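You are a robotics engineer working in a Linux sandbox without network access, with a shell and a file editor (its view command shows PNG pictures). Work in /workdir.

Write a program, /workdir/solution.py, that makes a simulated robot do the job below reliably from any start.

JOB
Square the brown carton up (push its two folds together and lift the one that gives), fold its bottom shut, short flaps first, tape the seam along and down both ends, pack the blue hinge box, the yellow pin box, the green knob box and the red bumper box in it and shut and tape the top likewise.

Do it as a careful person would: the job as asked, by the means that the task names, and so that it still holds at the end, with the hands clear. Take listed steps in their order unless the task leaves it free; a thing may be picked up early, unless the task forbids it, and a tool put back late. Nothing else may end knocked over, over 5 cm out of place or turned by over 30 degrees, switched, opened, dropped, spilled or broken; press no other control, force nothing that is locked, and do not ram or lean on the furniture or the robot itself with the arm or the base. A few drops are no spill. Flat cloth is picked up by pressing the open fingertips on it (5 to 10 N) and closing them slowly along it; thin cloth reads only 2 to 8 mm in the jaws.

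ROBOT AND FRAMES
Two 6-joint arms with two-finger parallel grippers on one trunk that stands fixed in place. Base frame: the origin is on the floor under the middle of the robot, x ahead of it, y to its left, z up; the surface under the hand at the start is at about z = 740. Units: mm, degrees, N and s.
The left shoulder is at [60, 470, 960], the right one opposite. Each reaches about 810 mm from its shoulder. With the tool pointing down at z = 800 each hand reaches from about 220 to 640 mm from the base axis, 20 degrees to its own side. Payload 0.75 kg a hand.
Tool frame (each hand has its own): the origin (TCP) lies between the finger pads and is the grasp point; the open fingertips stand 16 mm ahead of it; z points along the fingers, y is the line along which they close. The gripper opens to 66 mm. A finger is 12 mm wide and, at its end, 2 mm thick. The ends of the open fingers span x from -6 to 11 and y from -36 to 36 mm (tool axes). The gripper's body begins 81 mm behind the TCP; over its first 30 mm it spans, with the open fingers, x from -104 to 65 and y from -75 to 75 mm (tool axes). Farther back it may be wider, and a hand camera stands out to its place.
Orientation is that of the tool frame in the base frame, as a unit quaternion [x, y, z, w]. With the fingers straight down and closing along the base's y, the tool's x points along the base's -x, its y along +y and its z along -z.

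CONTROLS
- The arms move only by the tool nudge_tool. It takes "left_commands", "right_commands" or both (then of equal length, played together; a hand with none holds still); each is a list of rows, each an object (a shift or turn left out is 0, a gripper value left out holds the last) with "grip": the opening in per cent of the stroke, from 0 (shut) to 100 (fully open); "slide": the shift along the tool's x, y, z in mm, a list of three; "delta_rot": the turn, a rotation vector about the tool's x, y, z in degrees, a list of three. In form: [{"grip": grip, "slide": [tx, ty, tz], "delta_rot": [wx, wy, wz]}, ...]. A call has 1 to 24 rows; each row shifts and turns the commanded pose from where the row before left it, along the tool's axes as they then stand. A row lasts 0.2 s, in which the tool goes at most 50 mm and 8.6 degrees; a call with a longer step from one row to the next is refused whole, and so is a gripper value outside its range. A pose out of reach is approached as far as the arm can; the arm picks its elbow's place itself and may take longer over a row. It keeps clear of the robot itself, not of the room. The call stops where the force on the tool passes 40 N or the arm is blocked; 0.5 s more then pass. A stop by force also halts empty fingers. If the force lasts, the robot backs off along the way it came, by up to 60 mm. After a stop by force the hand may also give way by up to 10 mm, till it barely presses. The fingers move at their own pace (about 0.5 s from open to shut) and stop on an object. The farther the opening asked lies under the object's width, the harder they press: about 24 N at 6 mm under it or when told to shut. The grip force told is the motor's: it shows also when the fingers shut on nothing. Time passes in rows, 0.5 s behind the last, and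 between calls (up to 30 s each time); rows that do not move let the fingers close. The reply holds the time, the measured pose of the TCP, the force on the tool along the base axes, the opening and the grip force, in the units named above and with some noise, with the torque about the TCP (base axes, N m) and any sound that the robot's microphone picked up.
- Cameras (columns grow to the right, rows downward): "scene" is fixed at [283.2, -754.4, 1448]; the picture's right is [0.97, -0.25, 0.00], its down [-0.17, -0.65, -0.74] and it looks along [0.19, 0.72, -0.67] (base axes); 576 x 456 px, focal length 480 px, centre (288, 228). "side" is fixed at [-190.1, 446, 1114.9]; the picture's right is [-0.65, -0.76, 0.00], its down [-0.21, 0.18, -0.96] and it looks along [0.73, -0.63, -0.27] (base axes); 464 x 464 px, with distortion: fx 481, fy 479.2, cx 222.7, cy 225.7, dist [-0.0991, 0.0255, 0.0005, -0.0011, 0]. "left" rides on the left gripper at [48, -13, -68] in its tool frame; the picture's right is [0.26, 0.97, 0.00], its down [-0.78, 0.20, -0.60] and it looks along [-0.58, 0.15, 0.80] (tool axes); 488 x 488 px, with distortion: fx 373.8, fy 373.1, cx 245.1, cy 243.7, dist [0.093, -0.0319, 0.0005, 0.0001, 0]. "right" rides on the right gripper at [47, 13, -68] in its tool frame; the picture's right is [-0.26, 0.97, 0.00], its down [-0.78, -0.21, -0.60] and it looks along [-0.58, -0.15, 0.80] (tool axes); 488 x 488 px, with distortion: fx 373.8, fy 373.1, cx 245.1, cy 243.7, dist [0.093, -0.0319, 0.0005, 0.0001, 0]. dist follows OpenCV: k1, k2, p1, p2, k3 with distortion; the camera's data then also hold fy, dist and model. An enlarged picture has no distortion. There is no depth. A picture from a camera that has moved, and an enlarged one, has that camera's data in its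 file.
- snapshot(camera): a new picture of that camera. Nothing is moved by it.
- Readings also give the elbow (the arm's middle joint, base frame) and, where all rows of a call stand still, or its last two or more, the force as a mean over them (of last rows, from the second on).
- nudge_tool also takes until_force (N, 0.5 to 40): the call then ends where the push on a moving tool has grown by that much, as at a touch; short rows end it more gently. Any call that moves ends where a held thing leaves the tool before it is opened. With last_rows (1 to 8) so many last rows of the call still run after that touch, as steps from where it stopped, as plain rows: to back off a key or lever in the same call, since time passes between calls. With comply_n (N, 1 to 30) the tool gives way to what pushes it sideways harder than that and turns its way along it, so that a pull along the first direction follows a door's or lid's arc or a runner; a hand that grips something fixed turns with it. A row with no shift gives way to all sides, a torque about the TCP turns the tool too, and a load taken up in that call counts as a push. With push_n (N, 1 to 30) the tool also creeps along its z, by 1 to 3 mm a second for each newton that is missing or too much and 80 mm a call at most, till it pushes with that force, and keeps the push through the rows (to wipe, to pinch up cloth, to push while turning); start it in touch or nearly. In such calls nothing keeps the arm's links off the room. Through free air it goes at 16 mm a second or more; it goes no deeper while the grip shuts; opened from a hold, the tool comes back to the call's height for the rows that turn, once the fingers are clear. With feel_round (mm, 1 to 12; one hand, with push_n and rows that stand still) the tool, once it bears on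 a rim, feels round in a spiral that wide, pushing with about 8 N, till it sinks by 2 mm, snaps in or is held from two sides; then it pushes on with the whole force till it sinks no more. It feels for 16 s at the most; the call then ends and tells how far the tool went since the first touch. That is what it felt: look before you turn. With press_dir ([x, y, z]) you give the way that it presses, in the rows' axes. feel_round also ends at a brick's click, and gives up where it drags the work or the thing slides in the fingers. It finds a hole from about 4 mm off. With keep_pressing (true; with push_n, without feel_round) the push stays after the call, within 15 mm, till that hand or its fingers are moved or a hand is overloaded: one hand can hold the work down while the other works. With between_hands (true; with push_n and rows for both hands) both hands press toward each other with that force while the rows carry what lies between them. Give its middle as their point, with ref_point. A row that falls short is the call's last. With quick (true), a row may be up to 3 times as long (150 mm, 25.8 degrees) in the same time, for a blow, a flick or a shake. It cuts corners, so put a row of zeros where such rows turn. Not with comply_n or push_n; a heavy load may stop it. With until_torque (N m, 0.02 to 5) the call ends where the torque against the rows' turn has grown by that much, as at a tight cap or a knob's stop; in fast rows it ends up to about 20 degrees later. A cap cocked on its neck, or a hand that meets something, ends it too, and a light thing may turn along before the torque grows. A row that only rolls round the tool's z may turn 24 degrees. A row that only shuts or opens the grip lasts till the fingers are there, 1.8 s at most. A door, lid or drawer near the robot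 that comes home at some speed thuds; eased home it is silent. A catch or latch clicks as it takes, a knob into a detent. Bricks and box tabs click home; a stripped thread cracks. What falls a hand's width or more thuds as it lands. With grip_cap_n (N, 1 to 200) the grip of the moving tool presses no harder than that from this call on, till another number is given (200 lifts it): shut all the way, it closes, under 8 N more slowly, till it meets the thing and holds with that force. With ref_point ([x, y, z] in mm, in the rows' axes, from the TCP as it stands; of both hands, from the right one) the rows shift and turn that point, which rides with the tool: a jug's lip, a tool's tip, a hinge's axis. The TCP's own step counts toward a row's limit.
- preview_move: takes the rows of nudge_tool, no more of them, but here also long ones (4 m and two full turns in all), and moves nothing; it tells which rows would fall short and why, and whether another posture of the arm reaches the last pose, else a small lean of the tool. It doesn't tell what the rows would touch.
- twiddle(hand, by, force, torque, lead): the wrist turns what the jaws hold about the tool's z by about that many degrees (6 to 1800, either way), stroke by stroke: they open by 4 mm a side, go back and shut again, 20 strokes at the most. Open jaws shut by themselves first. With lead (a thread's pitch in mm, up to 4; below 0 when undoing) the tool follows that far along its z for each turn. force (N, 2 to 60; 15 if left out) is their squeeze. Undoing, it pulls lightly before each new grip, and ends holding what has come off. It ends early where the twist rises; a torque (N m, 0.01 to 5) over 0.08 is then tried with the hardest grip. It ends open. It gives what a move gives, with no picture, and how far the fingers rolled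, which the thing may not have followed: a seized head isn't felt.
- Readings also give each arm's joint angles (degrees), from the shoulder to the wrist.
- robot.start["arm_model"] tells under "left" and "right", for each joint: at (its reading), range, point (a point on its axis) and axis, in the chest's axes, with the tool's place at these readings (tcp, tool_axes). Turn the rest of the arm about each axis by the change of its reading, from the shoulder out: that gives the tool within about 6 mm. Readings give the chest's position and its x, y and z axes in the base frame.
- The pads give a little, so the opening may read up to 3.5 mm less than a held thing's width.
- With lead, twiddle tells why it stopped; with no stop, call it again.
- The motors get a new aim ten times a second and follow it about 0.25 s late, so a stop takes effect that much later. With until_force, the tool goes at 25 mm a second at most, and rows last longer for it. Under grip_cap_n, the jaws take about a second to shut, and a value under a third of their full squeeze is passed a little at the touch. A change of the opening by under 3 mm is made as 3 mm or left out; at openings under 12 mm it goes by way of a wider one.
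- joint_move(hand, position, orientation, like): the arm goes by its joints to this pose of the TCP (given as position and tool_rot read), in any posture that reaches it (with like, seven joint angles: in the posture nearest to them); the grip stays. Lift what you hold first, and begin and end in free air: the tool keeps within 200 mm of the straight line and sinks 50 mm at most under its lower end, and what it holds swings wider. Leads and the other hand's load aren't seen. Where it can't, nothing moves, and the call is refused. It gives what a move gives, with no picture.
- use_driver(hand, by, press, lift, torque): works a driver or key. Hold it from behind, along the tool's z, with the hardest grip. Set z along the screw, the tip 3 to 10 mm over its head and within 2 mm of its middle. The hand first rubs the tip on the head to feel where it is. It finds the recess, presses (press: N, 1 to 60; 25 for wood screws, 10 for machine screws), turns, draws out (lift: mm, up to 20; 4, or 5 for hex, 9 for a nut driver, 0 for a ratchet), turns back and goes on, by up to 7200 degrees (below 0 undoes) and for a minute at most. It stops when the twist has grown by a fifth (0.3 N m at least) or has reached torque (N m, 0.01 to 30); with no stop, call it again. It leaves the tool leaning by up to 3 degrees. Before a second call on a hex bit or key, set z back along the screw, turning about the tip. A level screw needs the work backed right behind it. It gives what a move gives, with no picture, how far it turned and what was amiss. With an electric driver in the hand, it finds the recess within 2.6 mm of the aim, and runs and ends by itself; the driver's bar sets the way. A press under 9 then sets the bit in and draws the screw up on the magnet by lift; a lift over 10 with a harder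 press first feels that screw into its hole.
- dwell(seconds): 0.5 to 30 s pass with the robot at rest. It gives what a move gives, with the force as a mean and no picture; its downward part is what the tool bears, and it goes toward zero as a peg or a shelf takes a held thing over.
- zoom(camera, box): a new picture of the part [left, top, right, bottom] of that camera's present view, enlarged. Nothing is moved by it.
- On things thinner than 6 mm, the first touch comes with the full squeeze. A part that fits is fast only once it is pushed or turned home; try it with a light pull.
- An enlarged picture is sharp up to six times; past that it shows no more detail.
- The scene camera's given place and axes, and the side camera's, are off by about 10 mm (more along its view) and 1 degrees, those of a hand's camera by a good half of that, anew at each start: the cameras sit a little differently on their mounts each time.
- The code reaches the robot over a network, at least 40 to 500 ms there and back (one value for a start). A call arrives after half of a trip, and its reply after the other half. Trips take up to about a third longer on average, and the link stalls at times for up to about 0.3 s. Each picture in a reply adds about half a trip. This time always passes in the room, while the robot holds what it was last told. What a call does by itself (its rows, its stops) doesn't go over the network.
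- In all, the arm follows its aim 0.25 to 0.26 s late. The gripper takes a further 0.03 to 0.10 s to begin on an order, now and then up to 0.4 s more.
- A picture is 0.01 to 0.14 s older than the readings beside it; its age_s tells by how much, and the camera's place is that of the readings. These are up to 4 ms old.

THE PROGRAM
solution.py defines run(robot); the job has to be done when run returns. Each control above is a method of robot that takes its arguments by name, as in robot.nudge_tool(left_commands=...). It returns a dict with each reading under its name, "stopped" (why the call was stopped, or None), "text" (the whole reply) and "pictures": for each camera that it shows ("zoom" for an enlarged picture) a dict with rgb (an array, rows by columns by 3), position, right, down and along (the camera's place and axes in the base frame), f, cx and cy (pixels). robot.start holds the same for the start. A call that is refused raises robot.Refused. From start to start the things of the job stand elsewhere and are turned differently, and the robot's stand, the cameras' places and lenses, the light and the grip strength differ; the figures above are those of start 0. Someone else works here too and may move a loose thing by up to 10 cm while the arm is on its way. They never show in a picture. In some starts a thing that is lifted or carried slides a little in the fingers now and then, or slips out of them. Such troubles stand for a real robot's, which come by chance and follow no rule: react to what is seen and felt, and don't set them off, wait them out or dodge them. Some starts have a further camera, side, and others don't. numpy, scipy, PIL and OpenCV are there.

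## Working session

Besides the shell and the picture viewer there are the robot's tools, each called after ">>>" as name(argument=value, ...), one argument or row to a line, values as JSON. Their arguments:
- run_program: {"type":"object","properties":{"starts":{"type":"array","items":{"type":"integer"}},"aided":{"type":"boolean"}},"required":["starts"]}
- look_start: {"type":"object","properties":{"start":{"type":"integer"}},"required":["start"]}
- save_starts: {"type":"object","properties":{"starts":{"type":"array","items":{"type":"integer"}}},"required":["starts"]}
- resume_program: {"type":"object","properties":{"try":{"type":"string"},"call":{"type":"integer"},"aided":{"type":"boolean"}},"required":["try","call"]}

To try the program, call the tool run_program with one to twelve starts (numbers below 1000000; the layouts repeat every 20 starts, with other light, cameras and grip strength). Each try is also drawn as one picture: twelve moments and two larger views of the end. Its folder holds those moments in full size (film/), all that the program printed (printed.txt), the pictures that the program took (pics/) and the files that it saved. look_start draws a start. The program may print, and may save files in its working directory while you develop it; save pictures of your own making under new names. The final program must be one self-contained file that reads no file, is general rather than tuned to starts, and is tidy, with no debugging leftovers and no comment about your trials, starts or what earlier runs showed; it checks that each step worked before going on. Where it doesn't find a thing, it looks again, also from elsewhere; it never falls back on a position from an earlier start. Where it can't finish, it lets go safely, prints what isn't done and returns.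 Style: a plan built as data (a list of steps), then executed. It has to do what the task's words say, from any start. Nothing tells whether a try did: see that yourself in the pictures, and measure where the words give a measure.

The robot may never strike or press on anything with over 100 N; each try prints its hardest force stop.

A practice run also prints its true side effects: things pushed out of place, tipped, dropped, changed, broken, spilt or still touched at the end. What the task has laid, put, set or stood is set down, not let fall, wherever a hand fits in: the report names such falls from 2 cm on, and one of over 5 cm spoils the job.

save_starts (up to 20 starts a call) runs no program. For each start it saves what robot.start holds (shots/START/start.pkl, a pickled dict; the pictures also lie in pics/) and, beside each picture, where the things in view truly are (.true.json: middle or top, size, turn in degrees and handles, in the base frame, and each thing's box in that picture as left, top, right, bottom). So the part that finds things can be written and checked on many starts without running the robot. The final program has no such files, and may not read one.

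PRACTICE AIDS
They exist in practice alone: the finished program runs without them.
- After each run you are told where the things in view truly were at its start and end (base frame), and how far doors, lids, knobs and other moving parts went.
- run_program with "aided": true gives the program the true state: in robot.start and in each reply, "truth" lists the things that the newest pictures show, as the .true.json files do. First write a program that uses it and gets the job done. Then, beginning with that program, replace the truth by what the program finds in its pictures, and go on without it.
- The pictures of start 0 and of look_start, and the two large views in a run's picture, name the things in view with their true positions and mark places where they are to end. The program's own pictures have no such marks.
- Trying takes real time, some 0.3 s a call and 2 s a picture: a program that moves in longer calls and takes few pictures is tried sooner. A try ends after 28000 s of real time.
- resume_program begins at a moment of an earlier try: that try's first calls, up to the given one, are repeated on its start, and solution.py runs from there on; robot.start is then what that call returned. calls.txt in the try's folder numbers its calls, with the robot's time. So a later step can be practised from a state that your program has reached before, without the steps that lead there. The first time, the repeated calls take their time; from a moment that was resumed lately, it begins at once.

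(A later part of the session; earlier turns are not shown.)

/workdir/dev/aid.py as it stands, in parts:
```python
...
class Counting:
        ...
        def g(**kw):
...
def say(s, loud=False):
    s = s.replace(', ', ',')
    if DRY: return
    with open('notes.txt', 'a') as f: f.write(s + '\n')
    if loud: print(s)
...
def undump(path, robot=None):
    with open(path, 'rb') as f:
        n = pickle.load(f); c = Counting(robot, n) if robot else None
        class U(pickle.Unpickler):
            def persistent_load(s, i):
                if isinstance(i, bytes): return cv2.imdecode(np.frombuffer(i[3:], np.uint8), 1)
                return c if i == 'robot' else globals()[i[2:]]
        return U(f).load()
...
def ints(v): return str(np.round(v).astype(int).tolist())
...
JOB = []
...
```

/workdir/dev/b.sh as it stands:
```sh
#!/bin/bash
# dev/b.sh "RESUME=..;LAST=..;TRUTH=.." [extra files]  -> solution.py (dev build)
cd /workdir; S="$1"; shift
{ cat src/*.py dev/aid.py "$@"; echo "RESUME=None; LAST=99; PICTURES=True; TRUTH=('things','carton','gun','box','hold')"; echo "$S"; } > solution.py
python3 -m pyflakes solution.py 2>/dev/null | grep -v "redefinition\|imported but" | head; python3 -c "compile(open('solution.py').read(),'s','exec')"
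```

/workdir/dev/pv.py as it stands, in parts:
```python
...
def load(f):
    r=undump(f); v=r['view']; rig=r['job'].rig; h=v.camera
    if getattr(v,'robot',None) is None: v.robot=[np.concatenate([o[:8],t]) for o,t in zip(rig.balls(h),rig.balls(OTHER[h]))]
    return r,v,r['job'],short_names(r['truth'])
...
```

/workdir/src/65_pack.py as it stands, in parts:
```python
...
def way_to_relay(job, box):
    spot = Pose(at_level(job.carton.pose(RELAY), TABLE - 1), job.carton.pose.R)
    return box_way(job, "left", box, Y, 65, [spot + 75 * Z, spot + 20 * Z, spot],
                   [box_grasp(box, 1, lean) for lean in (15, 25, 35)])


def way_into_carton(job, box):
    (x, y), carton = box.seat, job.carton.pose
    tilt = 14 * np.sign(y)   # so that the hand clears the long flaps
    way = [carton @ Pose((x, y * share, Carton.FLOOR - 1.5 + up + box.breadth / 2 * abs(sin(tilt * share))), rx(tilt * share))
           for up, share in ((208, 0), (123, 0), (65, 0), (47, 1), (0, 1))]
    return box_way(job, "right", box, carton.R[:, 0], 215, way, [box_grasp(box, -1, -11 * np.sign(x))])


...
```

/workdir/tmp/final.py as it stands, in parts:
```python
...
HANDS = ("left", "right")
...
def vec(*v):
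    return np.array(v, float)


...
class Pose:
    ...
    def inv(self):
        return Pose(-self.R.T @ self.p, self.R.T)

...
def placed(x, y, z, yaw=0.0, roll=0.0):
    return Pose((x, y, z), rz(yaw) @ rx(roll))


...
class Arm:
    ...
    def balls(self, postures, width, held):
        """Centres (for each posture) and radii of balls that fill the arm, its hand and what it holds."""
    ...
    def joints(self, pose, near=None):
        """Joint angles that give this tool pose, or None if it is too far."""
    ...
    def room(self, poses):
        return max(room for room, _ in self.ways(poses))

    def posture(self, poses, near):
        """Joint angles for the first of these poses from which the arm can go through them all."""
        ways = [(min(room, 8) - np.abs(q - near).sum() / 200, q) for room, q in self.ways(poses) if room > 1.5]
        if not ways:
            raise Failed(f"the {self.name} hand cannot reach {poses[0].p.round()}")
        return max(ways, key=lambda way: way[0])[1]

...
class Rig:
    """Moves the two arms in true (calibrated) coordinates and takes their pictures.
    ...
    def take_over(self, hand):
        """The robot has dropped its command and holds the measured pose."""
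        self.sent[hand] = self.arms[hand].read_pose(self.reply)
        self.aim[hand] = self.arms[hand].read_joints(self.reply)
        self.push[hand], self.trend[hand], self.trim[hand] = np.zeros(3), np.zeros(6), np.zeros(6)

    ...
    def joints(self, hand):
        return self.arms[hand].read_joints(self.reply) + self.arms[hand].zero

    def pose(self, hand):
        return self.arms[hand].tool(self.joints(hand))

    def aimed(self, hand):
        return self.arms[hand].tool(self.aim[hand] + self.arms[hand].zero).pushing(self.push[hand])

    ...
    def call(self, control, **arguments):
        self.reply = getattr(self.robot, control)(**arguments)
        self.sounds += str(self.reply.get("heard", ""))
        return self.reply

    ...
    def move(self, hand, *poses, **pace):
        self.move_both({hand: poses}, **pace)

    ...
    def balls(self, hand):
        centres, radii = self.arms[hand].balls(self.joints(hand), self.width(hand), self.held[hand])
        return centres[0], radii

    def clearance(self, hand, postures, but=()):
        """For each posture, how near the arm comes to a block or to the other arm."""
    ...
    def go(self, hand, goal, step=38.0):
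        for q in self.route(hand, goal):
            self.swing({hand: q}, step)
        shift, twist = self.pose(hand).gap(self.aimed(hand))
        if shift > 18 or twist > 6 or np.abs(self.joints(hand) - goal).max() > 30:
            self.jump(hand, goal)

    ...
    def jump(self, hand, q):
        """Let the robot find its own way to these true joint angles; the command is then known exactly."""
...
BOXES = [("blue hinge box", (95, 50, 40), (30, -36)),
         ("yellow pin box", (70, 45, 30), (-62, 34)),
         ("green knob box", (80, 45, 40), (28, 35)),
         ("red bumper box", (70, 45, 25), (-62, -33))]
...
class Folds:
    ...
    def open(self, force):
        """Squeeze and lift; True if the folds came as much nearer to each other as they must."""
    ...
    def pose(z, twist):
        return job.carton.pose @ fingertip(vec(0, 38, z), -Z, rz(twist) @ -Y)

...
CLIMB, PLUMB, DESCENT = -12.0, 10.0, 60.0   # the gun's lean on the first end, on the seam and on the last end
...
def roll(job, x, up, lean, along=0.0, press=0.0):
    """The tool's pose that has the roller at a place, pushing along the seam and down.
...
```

```bash
cd /workdir; for r in 088_start0 088_start1 088_start2 088_start3 089_start3 089_start4; do echo "#### $r"; awk '/^== .*first end/{p=1} /^== .*put the tape|let go$/{p=0} p' runs/$r/notes.txt | grep -v "^--\|^==" | sed 's/ | d\[[^|]*|/ |/; s/ [LR]e\[[^|]*|//; s/hold\[[^]]*\] //; s/roller//g; s/heard //' | tr -s ' ' | tr '\n' ' ' | sed 's/#[0-9]* //g' | cut -c1-1900; echo; done
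```

```text
#### 088_start0
 rip phi46 tw-12 [-141,8,-39] [-140,5,-41] lean-12  rip wall top [-139,5,-5] lean-12 phi49 tw-1 [-118,11,25] [-118,12,24] lean10  rip phi49 tw-1 [-115,2,13] [-115,1,13] lean10  rip,rip phi49 tw-1 [-49,1,13] [-49,1,13] lean10 left off [-49,1,13] lean10  rip,rip phi49 tw-1 [24,-1,12] [23,0,13] lean10  rip,rip phi49 tw-1 [107,-2,12] [105,-1,12] lean11 rolled [105,-1,12] lean11 phi49 tw-1 [152,-2,-5] [150,2,-2] lean62  rip phi49 tw9 [135,0,-15] [136,12,-15] lean57  rip phi49 tw10 [135,1,-43] [135,13,-42] lean57  snap cut [141,12,-44] lean30  rip  rip phi45 tw-10 [-141,-2,-37] [-138,-4,-37] lean-12  rip wall top [-136,-5,0] lean-13 phi45 tw-1 [-119,1,28] [-120,-1,27] lean11 phi45 tw-1 [-118,-2,12] [-118,-3,12] lean11  rip,rip phi45 tw-1 [-50,1,12] [-52,-1,12] lean11 left off [-52,-1,12] lean11  rip,rip phi45 tw-1 [24,-3,12] [22,-4,12] lean11  rip,rip phi44 tw-1 [104,-3,12] [103,-4,12] lean11 rolled [103,-4,12] lean11 phi45 tw-0 [150,-2,-8] [150,-2,-7] lean61  rip phi45 tw9 [136,-4,-14] [136,3,-13] lean58  rip phi45 tw9 [136,-3,-43] [137,6,-42] lean58  snap cut [142,6,-44] lean31 

#### 088_start1
 rip  rip phi46 tw-8 [-140,-2,-38] [-139,-2,-38] lean-13  rip wall top [-132,-2,5] lean-15 phi46 tw-0 [-115,0,26] [-114,-1,27] lean10 phi46 tw-0 [-110,0,11] [-111,-1,12] lean10  rip,rip phi46 tw-0 [-47,2,11] [-48,0,12] lean10 left off [-48,0,12] lean10  rip,rip phi46 tw-0 [30,-1,11] [30,-3,12] lean9  rip,rip phi46 tw-0 [111,0,11] [111,0,12] lean10 rolled [111,0,12] lean10 phi46 tw0 [159,-2,-6] [158,-3,-2] lean61  rip phi46 tw7 [135,-4,-10] [136,-2,-8] lean59  rip phi46 tw7 [134,-3,-41] [135,-2,-38] lean60 phi46 tw7 [135,-3,-44] [134,-1,-41] lean61  snap cut [137,0,-42] lean33 

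#### 088_start2
 rip  rip phi44 tw-10 [-141,0,-37] [-138,1,-35] lean-12  rip wall top [-136,1,1] lean-12 phi43 tw-3 [-127,-2,30] [-125,3,30] lean14 phi43 tw-3 [-125,0,11] [-122,3,13] lean13  rip,rip phi43 tw-3 [-59,4,12] [-56,8,13] lean13 left off [-56,6,13] lean13  rip,rip phi43 tw-3 [15,-3,12] [18,-1,13] lean13  rip,rip,rip phi43 tw-3 [97,-2,13] [98,1,12] lean13 rolled [98,1,12] lean13 phi43 tw-3 [150,-3,-1] [151,2,-2] lean64  rip phi44 tw6 [132,-2,-7] [135,9,-9] lean61  rip phi44 tw6 [132,-5,-41] [135,5,-44] lean61  snap cut [137,8,-42] lean34  rip  rip phi44 tw-10 [-141,2,-40] [-138,0,-39] lean-12  rip wall top [-128,-4,6] lean-14 phi44 tw-3 [-126,1,28] [-123,1,28] lean13 phi44 tw-3 [-125,1,10] [-123,2,11] lean13  rip,rip phi44 tw-3 [-58,4,11] [-54,4,13] lean13 left off [-56,6,13] lean13  rip,rip phi44 tw-3 [17,2,12] [19,3,13] lean13  rip,rip phi44 tw-3 [97,-1,13] [101,3,13] lean13 rolled [101,3,13] lean13  rip phi44 tw-3 [151,0,0] [152,6,-2] lean64  rip phi44 tw6 [135,11,-9] [134,7,-9] lean62  rip phi44 tw5 [133,0,-38] [135,8,-42] lean62 phi44 tw5 [133,0,-43] [134,5,-45] lean63  snap cut [137,9,-44] lean34 

#### 088_start3
 rip  rip phi43 tw-9 [-139,14,-33] [-138,8,-35] lean-13 wall top [-138,8,-3] lean-13 phi42 tw-2 [-121,-9,28] [-120,4,31] lean12 phi43 tw-1 [-115,8,10] [-112,15,13] lean10  snap,rip phi42 tw-2 [-52,2,10] [-51,12,13] lean11 left off [-50,11,13] lean10  rip,rip phi41 tw-2 [23,-3,8] [25,13,13] lean11 phi41 tw-2 [103,3,9] [106,17,13] lean10 FAILED 11 tape the bottom's seam at #267: the leaves the seam failed [106,17,13] lean10 

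#### 089_start3
 rip  rip phi46 tw-7 [-137,2,-38] [-138,-2,-39] lean-13  rip wall top [-138,-2,-4] lean-13  rip phi46 tw-1 [-119,1,26] [-120,-1,24] lean11 phi46 tw-1 [-110,-1,13] [-113,-4,12] lean11  rip,rip phi46 tw-1 [-47,2,13] [-47,-2,13] lean10 left off [-47,-1,13] lean10  rip,rip phi46 tw-0 [26,-1,14] [25,-4,13] lean10  rip,rip phi47 tw-0 [110,0,14] [106,-3,12] lean11 rolled [106,-3,12] lean11 phi47 tw0 [156,2,-9] [153,0,-8] lean62  rip phi47 tw8 [136,-1,-15] [134,4,-14] lean59  rip phi47 tw8 [136,1,-43] [134,7,-41] lean60  snap cut [139,6,-46] lean32  rip  rip phi46 tw-8 [-137,0,-37] [-136,-10,-39] lean-13  rip wall top [-139,-10,-4] lean-12 phi45 tw-0 [-120,-9,31] [-122,-15,30] lean12  rip phi45 tw-0 [-112,-3,14] [-116,-10,12] lean11  rip,rip phi45 tw-0 [-47,0,13] [-50,-4,12] lean11 left off [-51,-5,12] lean11  rip,rip phi45 tw-0 [26,-2,13] [22,-7,12] lean12  rip,rip phi45 tw-0 [109,-2,14] [107,-7,12] lean11 rolled [107,-7,12] lean11 phi45 tw0 [160,-10,4] [156,-15,6] lean63 phi46 tw1 [107,-7,23] [102,-12,27] lean70  rip phi46 tw-9 [91,-13,12] [89,-21,14] lean83 phi46 tw-14 [88,-2,14] [86,-22,14] lean88  rip cut [47,7,76] lean44 cut [47,3,75] lean35 cut [42,4,72] lean31 FAILED 36 tape the top's last end at #768: the blade does not cut the tape 

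#### 089_start4
 rip phi40 tw-8 [-138,14,-38] [-139,8,-37] lean-12 wall top [-126,9,8] lean-14 phi45 tw2 [-111,16,29] [-112,25,30] lean10  snap,rip phi45 tw2 [-106,1,12] [-106,10,13] lean8  rip,rip phi45 tw2 [-41,2,12] [-43,12,12] lean9 FAILED 11 tape the bottom's seam at #251: the tape does not take on the seam  rip phi40 tw-8 [-138,15,-39] [-140,4,-39] lean-12 wall top [-124,12,9] lean-15  snap,rip phi40 tw2 [-113,4,24] [-112,10,26] lean9 phi40 tw2 [-101,-1,11] [-98,5,12] lean7  rip,rip phi41 tw2 [-40,1,11] [-39,8,12] lean8 FAILED 11 tape the bottom's seam at #314: the tape does not take on the seam  rip  rip phi40 tw-7 [-134,12,-38] [-139,7,-37] lean-13  rip wall top [-135,5,3] lean-13 phi38 tw1 [-111,-2,24] [-112,5,26] lean10 phi38 tw1 [-107,-1,11] [-109,7,12] lean9  rip,rip phi38 tw1 [-41,3,11] [-42,11,12] lean8 left off [-42,10,12] lean8  rip,rip phi38 tw1 [35,-1,11] [34,7,12] lean8  rip,rip phi39 tw1 [117,0,11] [115,8,12] lean9 rolled [115,8,12] lean9 phi39 tw2 [158,2,-11] [159,9,-10] lean60  rip phi39 tw10 [135,1,-16] [135,14,-16] lean58  rip phi39 tw10 [134,1,-40] [135,15,-40] lean59 phi39 tw10 [134,1,-45] [135,15,-45] lean59  snap cut [141,15,-46] lean31 
```

```bash
cd /workdir; sed -n '/^== 36 /,$p' runs/089_start3/notes.txt | cut -c1-200 | head -40; grep -h -A2 "^== \(12\|36\|34\|35\) .*last end" runs/08[89]*/notes.txt | grep hold | sed 's/ Le\[[^R]*Re/ Re/' | cut -c1-200
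```

```text
== 36 tape the top's last end
#754 hold[-46,-15,-9] phi45 tw0 roller[160,-10,4] Le[-1,-3,4] f[-1,2,-16] w0 Re[-2,7,15] f[0,0,0] w22 | d[3,0,0] r[0,0,1] k-1 u[90,90,90,90] | roller[156,-15,6] lean63
#756 hold[-46,-15,-9] phi46 tw1 roller[107,-7,23] Le[-3,-2,4] f[0,0,-26] w0 Re[9,0,15] f[2,2,0] w22 | d[3,0,0] r[0,0,1] k-1 u[90,90,90,90] | roller[102,-12,27] lean70
   #757 heard rip
#758 hold[-46,-15,-9] phi46 tw-9 roller[91,-13,12] Le[-4,-1,4] f[-1,1,-25] w0 Re[12,6,32] f[2,2,-18] w24 | d[3,0,0] r[0,0,1] k-1 u[90,90,90,90] | roller[89,-21,14] lean83
#760 hold[-46,-15,-9] phi46 tw-14 roller[88,-2,14] Le[-3,-1,4] f[-1,1,-25] w0 Re[12,8,72] f[4,9,-24] w27 | d[3,0,0] r[0,0,1] k-1 u[90,90,90,90] | roller[86,-22,14] lean88
   #762 heard rip
#763 cut Le[-4,-1,5] f[-2,3,-24] w0 Re[4,-3,104] f[51,72,-9] w22 | d[51,0,0] r[0,0,0] k-1 u[90,90,90,90] | roller[47,7,76] lean44
#765 cut Le[-4,-1,5] f[-2,3,-24] w0 Re[6,-2,112] f[67,84,-1] w22 | d[51,0,0] r[0,0,0] k-1 u[90,90,90,90] | roller[47,3,75] lean35
#767 cut Le[-4,-1,5] f[-2,3,-24] w0 Re[7,-3,111] f[82,94,3] w22 | d[51,0,0] r[0,0,1] k-1 u[90,90,90,90] | roller[42,4,72] lean31
FAILED 36 tape the top's last end at #768: the blade does not cut the tape
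#768 let go
#768 failed Le[-4,-1,5] f[-2,3,-24] w0 Re[7,-3,111] f[82,94,3] w22 | d[51,0,0] r[0,0,1] k-1 u[90,90,90,90] | roller[42,4,72] lean31
   #769 heard snap
#770 hold[-49,-15,-12] phi50 tw0 roller[-177,29,151] Le[-4,-1,5] f[-1,2,-24] w0 | d[51,0,0] r[0,0,1] k-1 u[90,90,90,90] | roller[-227,24,148] lean-13
#777 down Le[-4,-1,5] f[-2,4,-23] w0 Re[-3,10,96] f[276,-66,-11] w22 | d[51,0,0] r[0,0,1] k-1 u[90,90,90,90] | roller[-442,60,-12] lean75
#790 let go done | d[51,0,0] r[0,0,1] k-1 u[90,90,90,90]
#794 saw carton q0.19 at[408,-194,792] 131 moved[-13,49] 0 err[20,11,0] -0.4 k-3/-1 u[90,90,90,90]/[90,90,90,90]
#797 saw carton q0.25 at[307,-281,792] 131 moved[-101,-87] 0 err[-81,-76,0] -0.3 k1/-1 u[90,90,90,90]/[90,90,90,90]
#800 saw carton q0.20 at[389,-208,792] 131 moved[82,73] -0 err[2,-3,0] -0.3 k-1/-1 u[90,90,90,90]/[90,90,90,90]
#803 saw carton q0.19 at[407,-192,792] 131 moved[18,16] -0 err[20,13,0] -0.5 k-1/-1 u[90,90,90,90]/[90,90,90,90]
== 32 hold the top shut
-- 33.ck call 808 25s peak20 [388,-205,792] yaw131 k-1 u[90,90,90,90]
== 33 take the tape gun
#811 saw tape q0.00 at[484,-572,769] 9 moved[0,0] 0
#814 saw tape q0.00 at[484,-572,769] 9 moved[0,0] 0
#817 saw tape q0.00 at[484,-572,769] 9 moved[0,0] 0
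#829 saw tape q0.16 at[327,-699,769] -151
#832 saw tape q0.00 at[327,-699,769] -151 moved[0,0] 0
#835 saw tape q0.00 at[327,-699,769] -151 moved[0,0] 0
FAILED 33 take the tape gun at #835: the tape gun is not to be seen as it should be
#835 let go
#835 failed Le[0,-2,4] f[0,1,-20] w66 | d[3,23,0] r[0,0,0] k-1 u[90,90,90,90]
#248 hold[-46,-15,2] phi49 tw-1 roller[152,-2,-5] Re[-1,-1,6] f[0,-1,5] w22 | d[-5,-3,0] r[0,0,0] k2 u[90,90,90,90] | roller[150,2,-2] lean62
#630 hold[-44,-15,1] phi45 tw-0 roller[150,-2,-8] Re[4,1,5] f[-1,0,4] w22 | d[-5,-1,0] r[0,0,0] k-2 u[90,90,90,90] | roller[150,-2,-7] lean61
#277 hold[-43,-15,3] phi46 tw0 roller[159,-2,-6] Re[-4,1,7] f[-1,-1,6] w22 | d[1,0,0] r[0,0,0] k2 u[90,90,90,90] | roller[158,-3,-2] lean61
#267 hold[-45,-15,1] phi43 tw-3 roller[150,-3,-1] Re[0,1,4] f[0,-3,5] w22 | d[4,-3,0] r[0,0,0] k1 u[90,90,90,90] | roller[151,2,-2] lean64
#627 hold[-46,-15,0] phi44 tw-3 roller[151,0,0] Re[-4,1,2] f[2,1,3] w22 | d[3,-1,0] r[0,0,0] k-1 u[90,90,90,90] | roller[152,6,-2] lean64
#267 hold[-42,-15,-1] phi47 tw0 roller[156,2,-9] Re[-3,0,2] f[1,2,3] w22 | d[3,-2,0] r[0,0,0] k2 u[90,90,90,90] | roller[153,0,-8] lean62
#754 hold[-46,-15,-9] phi45 tw0 roller[160,-10,4] Re[-2,7,15] f[0,0,0] w22 | d[3,0,0] r[0,0,1] k-1 u[90,90,90,90] | roller[156,-15,6] lean63
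#756 hold[-46,-15,-9] phi46 tw1 roller[107,-7,23] Re[9,0,15] f[2,2,0] w22 | d[3,0,0] r[0,0,1] k-1 u[90,90,90,90] | roller[102,-12,27] lean70
#392 hold[-46,-15,-4] phi39 tw2 roller[158,2,-11] Re[-2,-1,5] f[1,1,4] w22 | d[1,3,0] r[0,0,-1] k2 u[90,90,90,90] | roller[159,9,-10] lean60
```

```bash
cd /workdir; grep -e "-- 3[56].ck" runs/089_start3/notes.txt; cat > tmp/x.py <<'E'
_call = Rig.call
def _c(s, control, **a):
    if control == 'nudge_tool' and 'slide' in list(a.values())[0][0]:
        p = s.robot._r.preview_move(**a); say('PREVIEW ' + str({k: v for k, v in p.items() if k in ('text',)})[:900])
    r = _call(s, control, **a)
    if control == 'nudge_tool': say('REPLY ' + str([k for k in r if not k.startswith(('left', 'right', 'chest'))]) + ' | '.join(l for l in r['text'].splitlines() if not l.startswith(('truth', 'left', 'chest')))[:900] + f" rows {len(list(a.values())[0])} sent {ints(s.sent['right'].p)}")
    return r
Rig.call = _c
E
dev/b.sh "RESUME='089_start3/36';LAST=37;MAXFAIL=0" tmp/x.py
```

```text
-- 35.ck call 728 31s peak22 [388,-205,792] yaw131 k-1 u[90,90,90,90]
-- 36.ck call 751 74s peak22 [388,-205,792] yaw131 k-1 u[90,90,90,90]
```

```bash
cd /workdir; cat >> tmp/x.py <<'E'
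def run(robot):
    job, first = undump('/workdir/runs/089_start3/36.ck', robot)[:2]; JOB[:] = [job]; rig = job.rig
    goal = {h: rig.aim[h] + rig.arms[h].zero for h in HANDS}
    rig.reply = robot.start; rig.load['right'] = (0., np.zeros(3))
    for h in HANDS: rig.take_over(h); rig.jump(h, rig.PARKED[h])
    for h in HANDS: rig.go(h, goal[h])
    for places in (((114, 14, PLUMB), (124, 28, 15), (150, 24, 35), (158, -16, DESCENT)), ((130, -16, DESCENT),), ((130, -60, DESCENT),), ((130, 60, 30),)):
        rig.move("right", *[roll(job, *place) for place in places], step=10, swing=5)
        say(f"err {ints(rig.pose('right').p - rig.aimed('right').p)} clear {rig.clearance('right', rig.joints('right'), but=('carton',))} {ints(rig.joints('right'))}")
E
dev/b.sh "" tmp/x.py
```

```text
(no output)
```

>>> run_program(
  starts=[3],
  aided=true,
)

```text
start 3: the program ran to its end; ended at 24 s after 18 calls; force stops 0; side effects: none; picture: runs/090_start3/film.png
truly, at the start (base frame, mm): brown carton middle [427.0, -151.0, 742.0], turned -87.0 degrees; blue hinge box middle [378.0, 180.0, 769.0], turned -83.0 degrees; brown carton inside top [382.0, -153.0, 828.0], turned -87.0 degrees; yellow pin box middle [392.0, 66.0, 764.0], turned -83.0 degrees; green knob box middle [467.0, 191.0, 769.0], turned -83.0 degrees; red bumper box middle [481.0, 76.0, 761.0], turned -83.0 degrees; spares board middle [429.0, 131.0, 744.0], turned -83.0 degrees; brown carton left bottom flap middle [336.0, -120.0, 749.0], turned to 0.0 degrees (shut 90.0, open 0.0); brown carton front bottom flap middle [333.0, -155.0, 742.0], turned to 0.0 degrees (shut 90.0, open 0.0); brown carton left wall middle [425.0, -116.0, 749.0], turned to 2.0 degrees (shut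 90.0, open 0.0); brown carton back bottom flap middle [341.0, -325.0, 752.0], turned to 0.0 degrees (shut 90.0, open 0.0); brown carton left top flap middle [515.0, -112.0, 749.0], turned to 0.0 degrees (shut 90.0, open 0.0); brown carton back wall middle [435.0, -320.0, 752.0], turned to 178.0 degrees (shut 90.0, open 0.0); brown carton front top flap middle [521.0, -146.0, 742.0], turned to 0.0 degrees (shut 90.0, open 0.0); brown carton right bottom flap middle [347.0, -360.0, 745.0], turned to -0.0 degrees (shut 90.0, open 0.0); brown carton back top flap middle [528.0, -316.0, 752.0], turned to 0.0 degrees (shut 90.0, open 0.0)
truly, at the end (base frame, mm): brown carton middle [427.0, -151.0, 742.0], turned -87.0 degrees; blue hinge box middle [378.0, 180.0, 769.0], turned -83.0 degrees; brown carton inside top [382.0, -153.0, 828.0], turned -87.0 degrees; yellow pin box middle [392.0, 66.0, 764.0], turned -83.0 degrees; green knob box middle [467.0, 191.0, 769.0], turned -83.0 degrees; red bumper box middle [481.0, 76.0, 761.0], turned -83.0 degrees; brown carton left wall middle [425.0, -116.0, 749.0], turned to 2.0 degrees (shut 90.0, open 0.0); brown carton left bottom flap middle [336.0, -120.0, 749.0], turned to 0.0 degrees (shut 90.0, open 0.0); brown carton front bottom flap middle [333.0, -155.0, 742.0], turned to 0.0 degrees (shut 90.0, open 0.0); brown carton left top flap middle [515.0, -112.0, 749.0], turned to 0.0 degrees (shut 90.0, open 0.0); brown carton front top flap middle [521.0, -146.0, 742.0], turned to 0.0 degrees (shut 90.0, open 0.0); spares board middle [429.0, 131.0, 744.0], turned -83.0 degrees; brown carton back wall middle [435.0, -320.0, 752.0], turned to 178.0 degrees (shut 90.0, open 0.0); brown carton back bottom flap middle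 [341.0, -325.0, 752.0], turned to 0.0 degrees (shut 90.0, open 0.0); brown carton back top flap middle [528.0, -316.0, 752.0], turned to 0.0 degrees (shut 90.0, open 0.0); brown carton right bottom flap middle [347.0, -360.0, 745.0], turned to -0.0 degrees (shut 90.0, open 0.0)
truly, parts that move: brown carton left bottom flap turns from 90 (shut) to 0 (open) degrees: 0 at the start, 0 to 0 on the way, 0 at the end; brown carton front bottom flap turns from 90 (shut) to 0 (open) degrees: 0 at the start, 0 to 0 on the way, 0 at the end; brown carton left wall turns from 90 (shut) to 0 (open) degrees: 2 at the start, 2 to 2 on the way, 2 at the end; brown carton back bottom flap turns from 90 (shut) to 0 (open) degrees: 0 at the start, 0 to 0 on the way, 0 at the end; brown carton left top flap turns from 90 (shut) to 0 (open) degrees: 0 at the start, 0 to 0 on the way, 0 at the end; brown carton back wall turns from 90 (shut) to 0 (open) degrees: 178 at the start, 178 to 178 on the way, 178 at the end; brown carton front top flap turns from 90 (shut) to 0 (open) degrees: 0 at the start, 0 to 0 on the way, 0 at the end; brown carton right bottom flap turns from 90 (shut) to 0 (open) degrees: -0 at the start, -0 to -0 on the way, -0 at the end
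```

```bash
cd /workdir; tail -16 runs/090_start3/notes.txt | cut -c1-1000
```

```text
PREVIEW {'text': 'every row is in reach'}
REPLY ['stopped','text','clock','truth','pictures']clock: 10.4 | right_position: [317.7,-113.8,1044.6] | right_tool_rot: [-0.343,0.852,0.062,0.391] | right_wrist_force: [0.9,-0.7,4.3] | right_moment: [-0.13,-0.01,0.0] | right_gripper_width: 65.9 | right_grasp_force: 0.0 | right_joint angles: [64.7,-6.8,0.0,112.9,-39.3,39.6,43.9] | right_elbow: [69.8,-449.0,1264.9] | right joints allow a turn about the tool's z of: [130.0,-220.0] rows 5 sent [318,-110,1050]
PREVIEW {'text': 'every row is in reach'}
REPLY ['stopped','text','clock','truth','pictures']clock: 15.8 | right_position: [196.9,24.3,972.6] | right_tool_rot: [-0.444,0.688,-0.284,0.498] | right_wrist_force: [1.6,-10.2,0.3] | right_moment: [0.08,0.13,-0.01] | right_gripper_width: 65.9 | right_grasp_force: 0.0 | right_joint angles: [96.0,34.2,0.0,82.3,-70.8,83.6,53.3] | right_elbow: [37.0,-252.9,1174.9] | right joints allow a turn about the tool's z of: [120.0,-220.0] rows 24 sent [187,38,968]
PREVIEW {'text': 'every row is in reach'}
REPLY ['stopped','text','clock','truth','pictures']clock: 16.8 | right_position: [189.4,32.7,958.5] | right_tool_rot: [-0.448,0.67,-0.312,0.503] | right_wrist_force: [2.2,-10.2,0.0] | right_moment: [0.11,0.1,0.02] | right_gripper_width: 65.9 | right_grasp_force: 0.1 | right_joint angles: [97.0,38.7,0.0,78.8,-72.2,86.4,52.0] | right_elbow: [30.9,-238.0,1157.0] | right joints allow a turn about the tool's z of: [120.0,-220.0] rows 2 sent [187,38,968]
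err [0,-1,2] clear [27.8] [96,39,79,-70,87,49]
PREVIEW {'text': 'every row is in reach'}
REPLY ['stopped','text','clock','truth','pictures']clock: 18.0 | right_position: [207.6,12.4,956.6] | right_tool_rot: [-0.45,0.67,-0.313,0.501] | right_wrist_force: [-1.4,10.9,-3.9] | right_moment: [-0.14,0.0,-0.1] | right_gripper_width: 65.9 | right_grasp_force: 0.0 | right_joint angles: [95.1,35.0,0.0,86.0,-73.2,83.7,54.7] | right_elbow: [40.1,-250.0,1172.0] | right joints allow a turn about the tool's z of: [120.0,-230.0] rows 3 sent [211,14,973]
err [0,-1,0] clear [18.5] [94,35,86,-71,84,51]
PREVIEW {'text': 'every row is in reach'}
REPLY ['stopped','text','clock','truth','pictures']clock: 19.7 | right_position: [207.5,13.1,912.8] | right_tool_rot: [-0.451,0.67,-0.31,0.502] | right_wrist_force: [-0.5,1.3,1.9] | right_moment: [-0.1,0.01,-0.11] | right_gripper_width: 65.9 | right_grasp_force: 0.1 | right_joint angles: [95.1,39.6,0.0,87.1,-74.0,81.8,60.3] | right_elbow: [38.8,-234.0,1153.1] | right joints allow a turn about the tool's z of: [110.0,-230.0] rows 5 sent [210,15,918]
err [0,-1,1] clear [9.6] [94,40,87,-72,82,57]
PREVIEW {'text': 'every row is in reach'}
REPLY ['stopped','text','clock','truth','pictures']clock: 24.3 | right_position: [265.1,-50.4,1087.0] | right_tool_rot: [-0.395,0.794,-0.096,0.452] | right_wrist_force: [-0.8,1.0,-4.7] | right_moment: [-0.01,-0.08,-0.13] | right_gripper_width: 65.9 | right_grasp_force: 0.1 | right_joint angles: [83.0,5.2,0.0,94.8,-56.0,66.8,47.4] | right_elbow: [71.1,-384.0,1252.8] | right joints allow a turn about the tool's z of: [120.0,-220.0] rows 20 sent [266,-50,1105]
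err [1,-1,-1] clear [33.4] [82,5,95,-54,67,44]
```

```bash
cd /workdir; python3 - <<'E'
s=open('tmp/x.py').read(); s=s[:s.index("    for places in")]
s+='''    rig.move("right", *[roll(job, *place) for place in ((114, 14, PLUMB), (124, 28, 15), (150, 24, 35), (158, -16, DESCENT))], step=30, swing=8)
    P = rig.aimed('right')
    for goal in (P + vec(-70, 0, -95), P + vec(-70, 0, -95), P):
        with suppress(Failed): rig.move('right', goal, step=10)
        say(f"err {ints(rig.pose('right').p - rig.aimed('right').p)} clear {rig.clearance('right', rig.joints('right'), but=('carton',))} {ints(rig.joints('right'))}")
    rig.jump('right', rig.PARKED['right'])
    rig.call('nudge_tool', right_commands=[{'slide': [-45, 0, 0]}] * 12)
    rig.call('nudge_tool', right_commands=[{'slide': [45, 0, 0]}] * 1)
'''
s=s.replace("if not l.startswith(('truth', 'left', 'chest'))","if not l.startswith(('truth', 'left_', 'chest', 'right_t', 'right_m', 'right_g', 'right_e', 'right_j', 'right joints', 'left joints'))")
open('tmp/x.py','w').write(s)
E
dev/b.sh "" tmp/x.py
```

```text
(no output)
```

>>> run_program(
  starts=[3],
)

```text
start 3: the program ran to its end; ended at 25 s after 21 calls; force stops 0; side effects: none; picture: runs/091_start3/film.png
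truly, at the start (base frame, mm): brown carton middle [427.0, -151.0, 742.0], turned -87.0 degrees; blue hinge box middle [378.0, 180.0, 769.0], turned -83.0 degrees; brown carton inside top [382.0, -153.0, 828.0], turned -87.0 degrees; yellow pin box middle [392.0, 66.0, 764.0], turned -83.0 degrees; green knob box middle [467.0, 191.0, 769.0], turned -83.0 degrees; red bumper box middle [481.0, 76.0, 761.0], turned -83.0 degrees; spares board middle [429.0, 131.0, 744.0], turned -83.0 degrees; brown carton left bottom flap middle [336.0, -120.0, 749.0], turned to 0.0 degrees (shut 90.0, open 0.0); brown carton front bottom flap middle [333.0, -155.0, 742.0], turned to 0.0 degrees (shut 90.0, open 0.0); brown carton left wall middle [425.0, -116.0, 749.0], turned to 2.0 degrees (shut 90.0, open 0.0); brown carton back bottom flap middle [341.0, -325.0, 752.0], turned to 0.0 degrees (shut 90.0, open 0.0); brown carton left top flap middle [515.0, -112.0, 749.0], turned to 0.0 degrees (shut 90.0, open 0.0); brown carton back wall middle [435.0, -320.0, 752.0], turned to 178.0 degrees (shut 90.0, open 0.0); brown carton front top flap middle [521.0, -146.0, 742.0], turned to 0.0 degrees (shut 90.0, open 0.0); brown carton right bottom flap middle [347.0, -360.0, 745.0], turned to -0.0 degrees (shut 90.0, open 0.0); brown carton back top flap middle [528.0, -316.0, 752.0], turned to 0.0 degrees (shut 90.0, open 0.0)
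truly, at the end (base frame, mm): brown carton middle [427.0, -151.0, 742.0], turned -87.0 degrees; blue hinge box middle [378.0, 180.0, 769.0], turned -83.0 degrees; brown carton inside top [382.0, -153.0, 828.0], turned -87.0 degrees; yellow pin box middle [392.0, 66.0, 764.0], turned -83.0 degrees; green knob box middle [467.0, 191.0, 769.0], turned -83.0 degrees; red bumper box middle [481.0, 76.0, 761.0], turned -83.0 degrees; brown carton left wall middle [425.0, -116.0, 749.0], turned to 2.0 degrees (shut 90.0, open 0.0); brown carton left bottom flap middle [336.0, -120.0, 749.0], turned to 0.0 degrees (shut 90.0, open 0.0); brown carton front bottom flap middle [333.0, -155.0, 742.0], turned to 0.0 degrees (shut 90.0, open 0.0); brown carton left top flap middle [515.0, -112.0, 749.0], turned to 0.0 degrees (shut 90.0, open 0.0); brown carton front top flap middle [521.0, -146.0, 742.0], turned to 0.0 degrees (shut 90.0, open 0.0); spares board middle [429.0, 131.0, 744.0], turned -83.0 degrees; brown carton back wall middle [435.0, -320.0, 752.0], turned to 178.0 degrees (shut 90.0, open 0.0); brown carton back bottom flap middle [341.0, -325.0, 752.0], turned to 0.0 degrees (shut 90.0, open 0.0); brown carton back top flap middle [528.0, -316.0, 752.0], turned to 0.0 degrees (shut 90.0, open 0.0); brown carton right bottom flap middle [347.0, -360.0, 745.0], turned to -0.0 degrees (shut 90.0, open 0.0)
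truly, parts that move: brown carton left bottom flap turns from 90 (shut) to 0 (open) degrees: 0 at the start, 0 to 0 on the way, 0 at the end; brown carton front bottom flap turns from 90 (shut) to 0 (open) degrees: 0 at the start, 0 to 0 on the way, 0 at the end; brown carton left wall turns from 90 (shut) to 0 (open) degrees: 2 at the start, 2 to 2 on the way, 2 at the end; brown carton back bottom flap turns from 90 (shut) to 0 (open) degrees: 0 at the start, 0 to 0 on the way, 0 at the end; brown carton left top flap turns from 90 (shut) to 0 (open) degrees: 0 at the start, 0 to 0 on the way, 0 at the end; brown carton back wall turns from 90 (shut) to 0 (open) degrees: 178 at the start, 178 to 178 on the way, 178 at the end; brown carton front top flap turns from 90 (shut) to 0 (open) degrees: 0 at the start, 0 to 0 on the way, 0 at the end; brown carton right bottom flap turns from 90 (shut) to 0 (open) degrees: -0 at the start, -0 to -0 on the way, -0 at the end
```

```bash
cd /workdir; tail -16 runs/091_start3/notes.txt | cut -c1-700
```

```text
REPLY ['stopped','text','clock','pictures']clock: 10.3 | right_position: [317.5,-113.7,1044.3] | right_wrist_force: [1.1,-0.7,4.3] rows 5 sent [318,-110,1050]
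PREVIEW {'text': 'every row is in reach'}
REPLY ['stopped','text','clock','pictures']clock: 12.9 | right_position: [188.4,33.9,958.2] | right_wrist_force: [2.0,-10.6,0.2] rows 10 sent [187,38,968]
PREVIEW {'text': "right hand would fall short: row 11,12 (row 11: the arm would meet the robot's body; short by 7.0 mm and 0.0 degrees; no clear posture reaches the last pose from here)"}
REPLY ['stopped','text','clock','pictures']clock: 15.8 | right_position: [135.2,34.0,884.3] | right_wrist_force: [4.8,-12.6,9.2] | right hand out of reach,approached as far as the arm can: row 11 (row 11: the arm would meet the robot's body; short by 8.0 mm and 0.0 degrees) rows 12 sent [116,38,871]
err [16,0,23] clear [-33.] [102,49,76,-68,90,57]
PREVIEW {'text': 'every row is in reach'}
REPLY ['stopped','text','clock','pictures']clock: 16.6 | right_position: [135.2,34.1,884.3] | right_wrist_force: [4.4,-12.7,9.7] rows 1 sent [116,38,871]
err [16,0,23] clear [-33.] [102,49,76,-68,90,57]
PREVIEW {'text': 'every row is in reach'}
REPLY ['stopped','text','clock','pictures']clock: 19.6 | right_position: [199.4,32.4,967.1] | right_wrist_force: [0.2,-0.2,-4.8] rows 12 sent [192,35,975]
err [10,-2,10] clear [18.5] [95,38,78,-71,87,46]
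PREVIEW {'text': 'right hand would fall short: row 7,8,9,10,11,12 (row 7: the arm is stretched; short by 21.0 mm and 0.0 degrees; no clear posture reaches the last pose from here)'}
REPLY ['stopped','text','clock','pictures']clock: 24.1 | right_position: [589.3,-417.8,1072.7] | right_wrist_force: [-8.5,-0.2,-2.4] | right hand out of reach,approached as far as the arm can: row 7 (row 7: the arm is stretched; short by 20.0 mm and 0.0 degrees) rows 12 sent [297,-409,1056]
PREVIEW {'text': 'every row is in reach'}
REPLY ['stopped','text','clock','pictures']clock: 25.3 | right_position: [547.5,-419.9,1064.3] | right_wrist_force: [15.2,0.9,5.8] rows 1 sent [297,-409,1056]
```

```bash
cd /workdir; for r in runs/08[89]_*; do echo $r $(grep -n joint_move $r/calls.txt | cut -d: -f1 | tr '\n' ' '); done; sed -n '/^== 19 /,$p' runs/089_start4/notes.txt | cut -c1-150 | grep -v "^#[0-9]* \(at the\|out\)" | head -40
```

```text
runs/088_start0 1 2
runs/088_start1 1 2
runs/088_start2 1 2 257
runs/088_start3 1 2
runs/089_start3 1 2 744 786
runs/089_start4 1 2
runs/089_start6 1 2 81 117 157 234
runs/089_start7 1 2
== 19 fetch the blue hinge box
#479 saw blue q0.18 at[405,184,740] 88 moved[-1,-3] -1 err[1,-2,-9] 0.1
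#488 glance blue True q0.32 moved[-4,-5,1] -0 err[-2,-7,-8] 0.1
#498 set down Le[-2,-1,1] f[0,4,4] w50 Re[-2,3,-2] f[-2,-3,1] w66 | d[-2,4,0] r[0,0,-1] k-2 u[0,1,0,1] b[236,-63,-25]t0
-- 20.ck call 502 34s peak10 [394,-207,792] yaw127 k-2 u[0,1,0,1]
== 20 pack the blue hinge box
#505 saw blue q0.21 at[304,25,740] 128 moved[-4,15] 1 err[1,6,0] 1.4
#514 glance blue True q0.32 moved[-5,2,-7] -1 err[-5,8,-7] 0.8
#522 set down Re[0,-2,-1] f[-4,-4,8] w50 | d[-2,4,0] r[0,0,-1] k-2 u[-1,1,0,1] b[22,-30,-16]t14
-- 21.ck call 526 35s peak12 [394,-208,792] yaw127 k-2 u[-1,1,0,1]
== 21 fetch the yellow pin box
#530 saw yellow q0.17 at[403,67,740] 89 moved[-2,-5] -1 err[3,-4,-9] 1.0
#539 glance yellow True q0.29 moved[-5,-4,0] -1 err[-2,-8,-9] 0.2
#545 set down Le[0,1,-2] f[-1,5,5] w44 Re[2,-1,4] f[-3,-3,3] w58 | d[-2,4,0] r[0,0,-1] k-2 u[-1,1,0,1] b[20,-29,-26]t3 y[235,-66,-32]t0
-- 22.ck call 549 31s peak9 [394,-208,792] yaw127 k-2 u[-1,1,0,1]
== 22 pack the yellow pin box
#554 saw yellow q0.18 at[306,25,740] 129 moved[-4,13] 2 err[1,6,0] 0.4
FAILED 22 pack the yellow pin box at #555: the right hand cannot reach [302.  29. 858.]
#555 let go
#555 failed Re[-3,1,-2] f[2,2,-3] w63 | d[-2,4,0] r[0,0,-1] k-2 u[-1,1,0,1]
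#559 let go done | d[-2,4,0] r[0,0,-1] k-2 u[-1,1,0,1]
#562 saw carton q0.19 at[398,-204,792] 127 moved[3,0] -1 err[5,4,0] 0.0 k-2/-2 u[0,0,0,0]/[-1,1,0,1]
== 21 fetch the yellow pin box
#566 saw yellow q0.16 at[305,15,740] 128 moved[-1,-10] -1 err[0,-4,0] -0.9
#575 glance yellow True q0.25 moved[4,-2,-8] 1 err[4,-6,-8] -0.3
#583 set down Le[1,1,0] f[0,1,0] w44 Re[-5,4,-1] f[-5,-10,11] w63 | d[0,6,0] r[0,0,0] k-2 u[-1,1,0,1] b[20,-29,-26]t3 y[233,-71,-37]t0
-- 22.ck call 587 35s peak9 [394,-208,792] yaw127 k-2 u[-1,1,0,1]
== 22 pack the yellow pin box
#590 saw yellow q0.17 at[314,25,740] 127 moved[-2,13] 1 err[3,3,0] 0.4
FAILED 22 pack the yellow pin box at #591: the right hand cannot reach [310.  30. 858.]
#591 let go
#591 failed Re[-5,2,-4] f[-5,-16,12] w63 | d[0,6,0] r[0,0,0] k-2 u[-1,1,0,1]
```

```bash
cd /workdir; cat > tmp/r.py <<'E'
exec(open('/workdir/dev/off.py').read())
import json
for n in range(20):
    T={}
    for f in glob.glob(f'shots/{n}/pics/*.true.json'):
        for t in json.load(open(f))['things']: T[t['name']]=t
    b=T.get('spares board'); g=T.get('red tape gun')
    if not b: print(n,'none'); continue
    B=placed(*b['centre'],b['yaw']); C=placed(398,-203,0,130)
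    out=[]
    for r in ((222,-62),(195,-62),(222,-30),(195,-30)):
        P=C(vec(*r,0)+np.array([(x,y,0) for x in np.linspace(-47,47,9) for y in (-25,25)]))
        d=np.abs(B.inv()(P)[:,:2])-(115,85); out.append(np.max(d,1).min())
    c=B(vec(115,-85,0))
    print(n,ints(B.p[:2]),round(B.yaw),'corner',ints(c[:2]),'gap',ints(out),'gun',g and ints(g['centre'][:2]),g and round(g['yaw']), [ints(B.inv()(T[k]['centre'])[:2]) for k,*_ in BOXES if k in T] if n<2 else '')
E
python3 tmp/r.py
```

```text
0 none
1 [446, 138] -94 corner [353, 29] gap [23, 20, 46, 43] gun None None ['[-55, -45]', '[60, -45]', '[-54, 45]', '[60, 45]']
2 [440, 125] -90 corner [355, 10] gap [14, 16, 35, 37] gun None None 
3 [429, 131] -83 corner [359, 6] gap [15, 13, 36, 39] gun None None 
4 [447, 130] -92 corner [358, 18] gap [21, 18, 44, 42] gun None None 
5 [450, 132] -97 corner [352, 28] gap [20, 19, 42, 43] gun None None 
6 [425, 156] -74 corner [375, 22] gap [32, 31, 61, 55] gun None None 
7 [442, 131] -92 corner [353, 19] gap [15, 17, 39, 39] gun None None 
8 [442, 134] -90 corner [357, 19] gap [20, 18, 44, 42] gun None None 
9 none
10 [440, 125] -90 corner [355, 10] gap [14, 16, 35, 37] gun None None 
11 [440, 125] -90 corner [355, 10] gap [14, 16, 35, 37] gun None None 
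12 [439, 130] -87 corner [360, 11] gap [16, 17, 42, 40] gun None None 
13 [455, 131] -104 corner [345, 40] gap [22, 24, 46, 43] gun None None 
14 [435, 138] -88 corner [354, 20] gap [18, 17, 43, 41] gun None None 
15 [464, 141] -113 corner [341, 68] gap [33, 40, 56, 69] gun None None 
16 [417, 131] -69 corner [379, -7] gap [27, 22, 57, 49] gun None None 
17 [440, 125] -90 corner [355, 10] gap [14, 16, 35, 37] gun None None 
18 [440, 125] -90 corner [355, 10] gap [14, 16, 35, 37] gun None None 
19 [440, 125] -90 corner [355, 10] gap [14, 16, 35, 37] gun None None 
```

```bash
cd /workdir; cat > tmp/r2.py <<'E'
exec(open('/workdir/dev/off.py').read())
job,i=undump('runs/089_start4/21.ck')[:2]; rig=job.rig
for h in HANDS: rig.reply[h+'_gripper_width']=60
for h in HANDS: rig.balls=lambda hand,rig=rig: (lambda c,r:(c[0],r))(*rig.arms[hand].balls(rig.PARKED[hand],60,[]))
for C in (placed(398,-203,792.4,130),placed(402,-195,792.4,126),placed(390,-210,792.4,134)):
  job.carton.pose=C
  for name in ('blue hinge box','yellow pin box'):
    box=copy(job.boxes[name]); s=''
    for r in ((222,-62),(222,-40),(210,-40),(195,-62),(195,-40),(185,-40),(205,-20)):
        RELAY=vec(*r,0); box.pose=job.boxes['green knob box'].pose
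        g,w=way_to_relay(job,box); but=(name,'table')
        l=rig.arms['left'].room(w); q=rig.arms['left'].posture(w,rig.PARKED['left']); q=rig.arms['left'].joints(w[-1],q); lc=rig.clearance('left',q,but)[0]
        box.pose=w[-1]@g.inv(); g,w=way_into_carton(job,box); a=rig.arms['right']
        rr=a.room(w); rc=[rig.clearance('right',a.joints(p),but)[0] if a.joints(p) is not None else -99 for p in w[:2]]
        s+=f' {r}:L{l:.0f}/{lc:.0f} R{rr:.0f}/{min(rc):.0f};'.replace(', ',',')
    print(name[0],round(C.yaw),s)
E
python3 tmp/r2.py
```

```text
b 130  (222,-62):L27/27 R23/10; (222,-40):L27/20 R26/11; (210,-40):L27/16 R27/-1; (195,-62):L27/0 R24/-17; (195,-40):L26/1 R28/-16; (185,-40):L24/-9 R28/-26; (205,-20):L26/11 R30/-5;
y 130  (222,-62):L26/26 R15/34; (222,-40):L26/17 R19/17; (210,-40):L26/15 R20/25; (195,-62):L26/-1 R18/20; (195,-40):L25/0 R21/21; (185,-40):L23/-10 R22/11; (205,-20):L25/11 R24/13;
b 126  (222,-62):L27/24 R19/10; (222,-40):L27/28 R23/11; (210,-40):L27/16 R24/-1; (195,-62):L27/0 R21/-17; (195,-40):L27/1 R25/-16; (185,-40):L25/-9 R25/-26; (205,-20):L27/11 R27/-5;
y 126  (222,-62):L26/26 R-99/-99; (222,-40):L26/27 R14/34; (210,-40):L26/15 R15/36; (195,-62):L26/-1 R12/20; (195,-40):L26/0 R17/21; (185,-40):L24/-10 R18/11; (205,-20):L26/11 R20/28;
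b 134  (222,-62):L27/14 R26/10; (222,-40):L27/-1 R30/11; (210,-40):L27/7 R30/-1; (195,-62):L26/0 R28/-17; (195,-40):L25/1 R31/-16; (185,-40):L23/-9 R31/-26; (205,-20):L25/-4 R33/-5;
y 134  (222,-62):L26/12 R20/13; (222,-40):L26/-2 R24/-2; (210,-40):L26/5 R24/6; (195,-62):L25/-1 R22/20; (195,-40):L24/0 R26/16; (185,-40):L22/-10 R26/11; (205,-20):L24/-5 R28/-4;
```

```bash
cd /workdir; grep -B2 -A7 "STOPPED" runs/089_start3/notes.txt | cut -c1-200 | head -30; cat dev/pics.py | head -20; grep " out " runs/089_start3/notes.txt | sed 's/ Re.*u\[[^]]*\]//'
```

```text
#361 glance blue True q0.32 moved[0,0,1] 0 err[5,-4,-3] -0.7
#362 at the thing Le[2,-1,3] f[0,0,1] w66 Re[-3,1,2] f[4,4,-2] w66 | d[3,2,0] r[0,0,1] k-2 u[0,1,0,0]
   #364 STOPPED: stopped in row 3 (left hand): the held thing left the tool; the commanded pose is now the measured one
FAILED 19 fetch the blue hinge box at #365: stopped in row 3 (left hand): the held thing left the tool; the commanded pose is now the measured one
#365 let go
#365 failed Le[-1,0,0] f[1,-1,-9] w58 Re[-3,1,2] f[4,4,-2] w66 | d[3,2,0] r[0,0,1] k-2 u[0,1,0,0]
#374 let go done | d[3,2,0] r[0,0,1] k-2 u[0,1,0,0]
#377 saw carton q0.22 at[392,-207,792] 130 moved[-2,-1] -0 err[2,-3,0] -0.7 k-2/-2 u[0,0,0,0]/[0,1,0,0]
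== 19 fetch the blue hinge box
#381 saw blue q0.20 at[383,179,745] 97 moved[0,3] 0 err[6,-3,-4] -0.1
--
#522 glance green True q0.31 moved[-1,1,-2] -1 err[3,0,-2] -0.9
#523 at the thing Re[3,1,5] f[1,2,0] w63 | d[3,2,0] r[0,0,0] k-2 u[0,0,0,0]
   #525 STOPPED: stopped in row 5 (right hand): the held thing left the tool; the commanded pose is now the measured one
FAILED 24 pack the green knob box at #526: stopped in row 5 (right hand): the held thing left the tool; the commanded pose is now the measured one
#526 let go
#526 failed Re[0,1,0] f[0,0,-7] w52 | d[3,2,0] r[0,0,0] k-2 u[0,0,0,0]
#530 let go done | d[3,2,0] r[0,0,0] k-2 u[0,0,0,0]
#534 saw carton q0.20 at[391,-208,792] 130 moved[-1,-1] -0 err[2,-2,0] -0.2 k-2/-2 u[0,0,0,0]/[0,0,0,0]
== 23 fetch the green knob box
-- 24.ck call 535 2s peak6 [389,-206,792] yaw130 k-2 u[0,0,0,0]
exec(open('/workdir/dev/pv.py').read())
ims=[];L=[]
for f in sys.argv[2:]:
  for g in sorted(glob.glob(f'/workdir/runs/{sys.argv[1]}*/see_{f}*.pk')):
    r,v,job,T=load(g); ims.append(v.rgb.copy()); L.append(g.split('see_')[1][:-3]+' '+str(r.get('text','')))
show(ims,cols=min(4,len(ims)),labels=L,scale=float(os.environ.get('S',1)))
#181 wedge out Le[-2,-1,3] f[-2,1,-9] w66
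#423 out b[26,-31,-25]t4
#480 out b[26,-31,-25]t4 y[-63,35,-30]t0
#557 out b[26,-32,-25]t4 y[-63,34,-30]t0 g[31,34,-25]t5
#611 out b[26,-32,-25]t4 y[-63,34,-30]t0 g[31,34,-25]t5 r[-63,-37,-32]t0
#665 wedge out Le[-1,-1,3] f[6,-14,-7] w66
```

```bash
cd /workdir; S=0.6 python3 dev/pics.py 089_start3 423 480 557 611
```

```text
Traceback (most recent call last):
  File "/workdir/dev/pics.py", line 6, in <module>
    show(ims,cols=min(4,len(ims)),labels=L,scale=float(os.environ.get('S',1)))
    ~~~~^^^^^^^^^^^^^^^^^^^^^^^^^^^^^^^^^^^^^^^^^^^^^^^^^^^^^^^^^^^^^^^^^^^^^^
  File "<string>", line 18, in show
ValueError: max() iterable argument is empty
```

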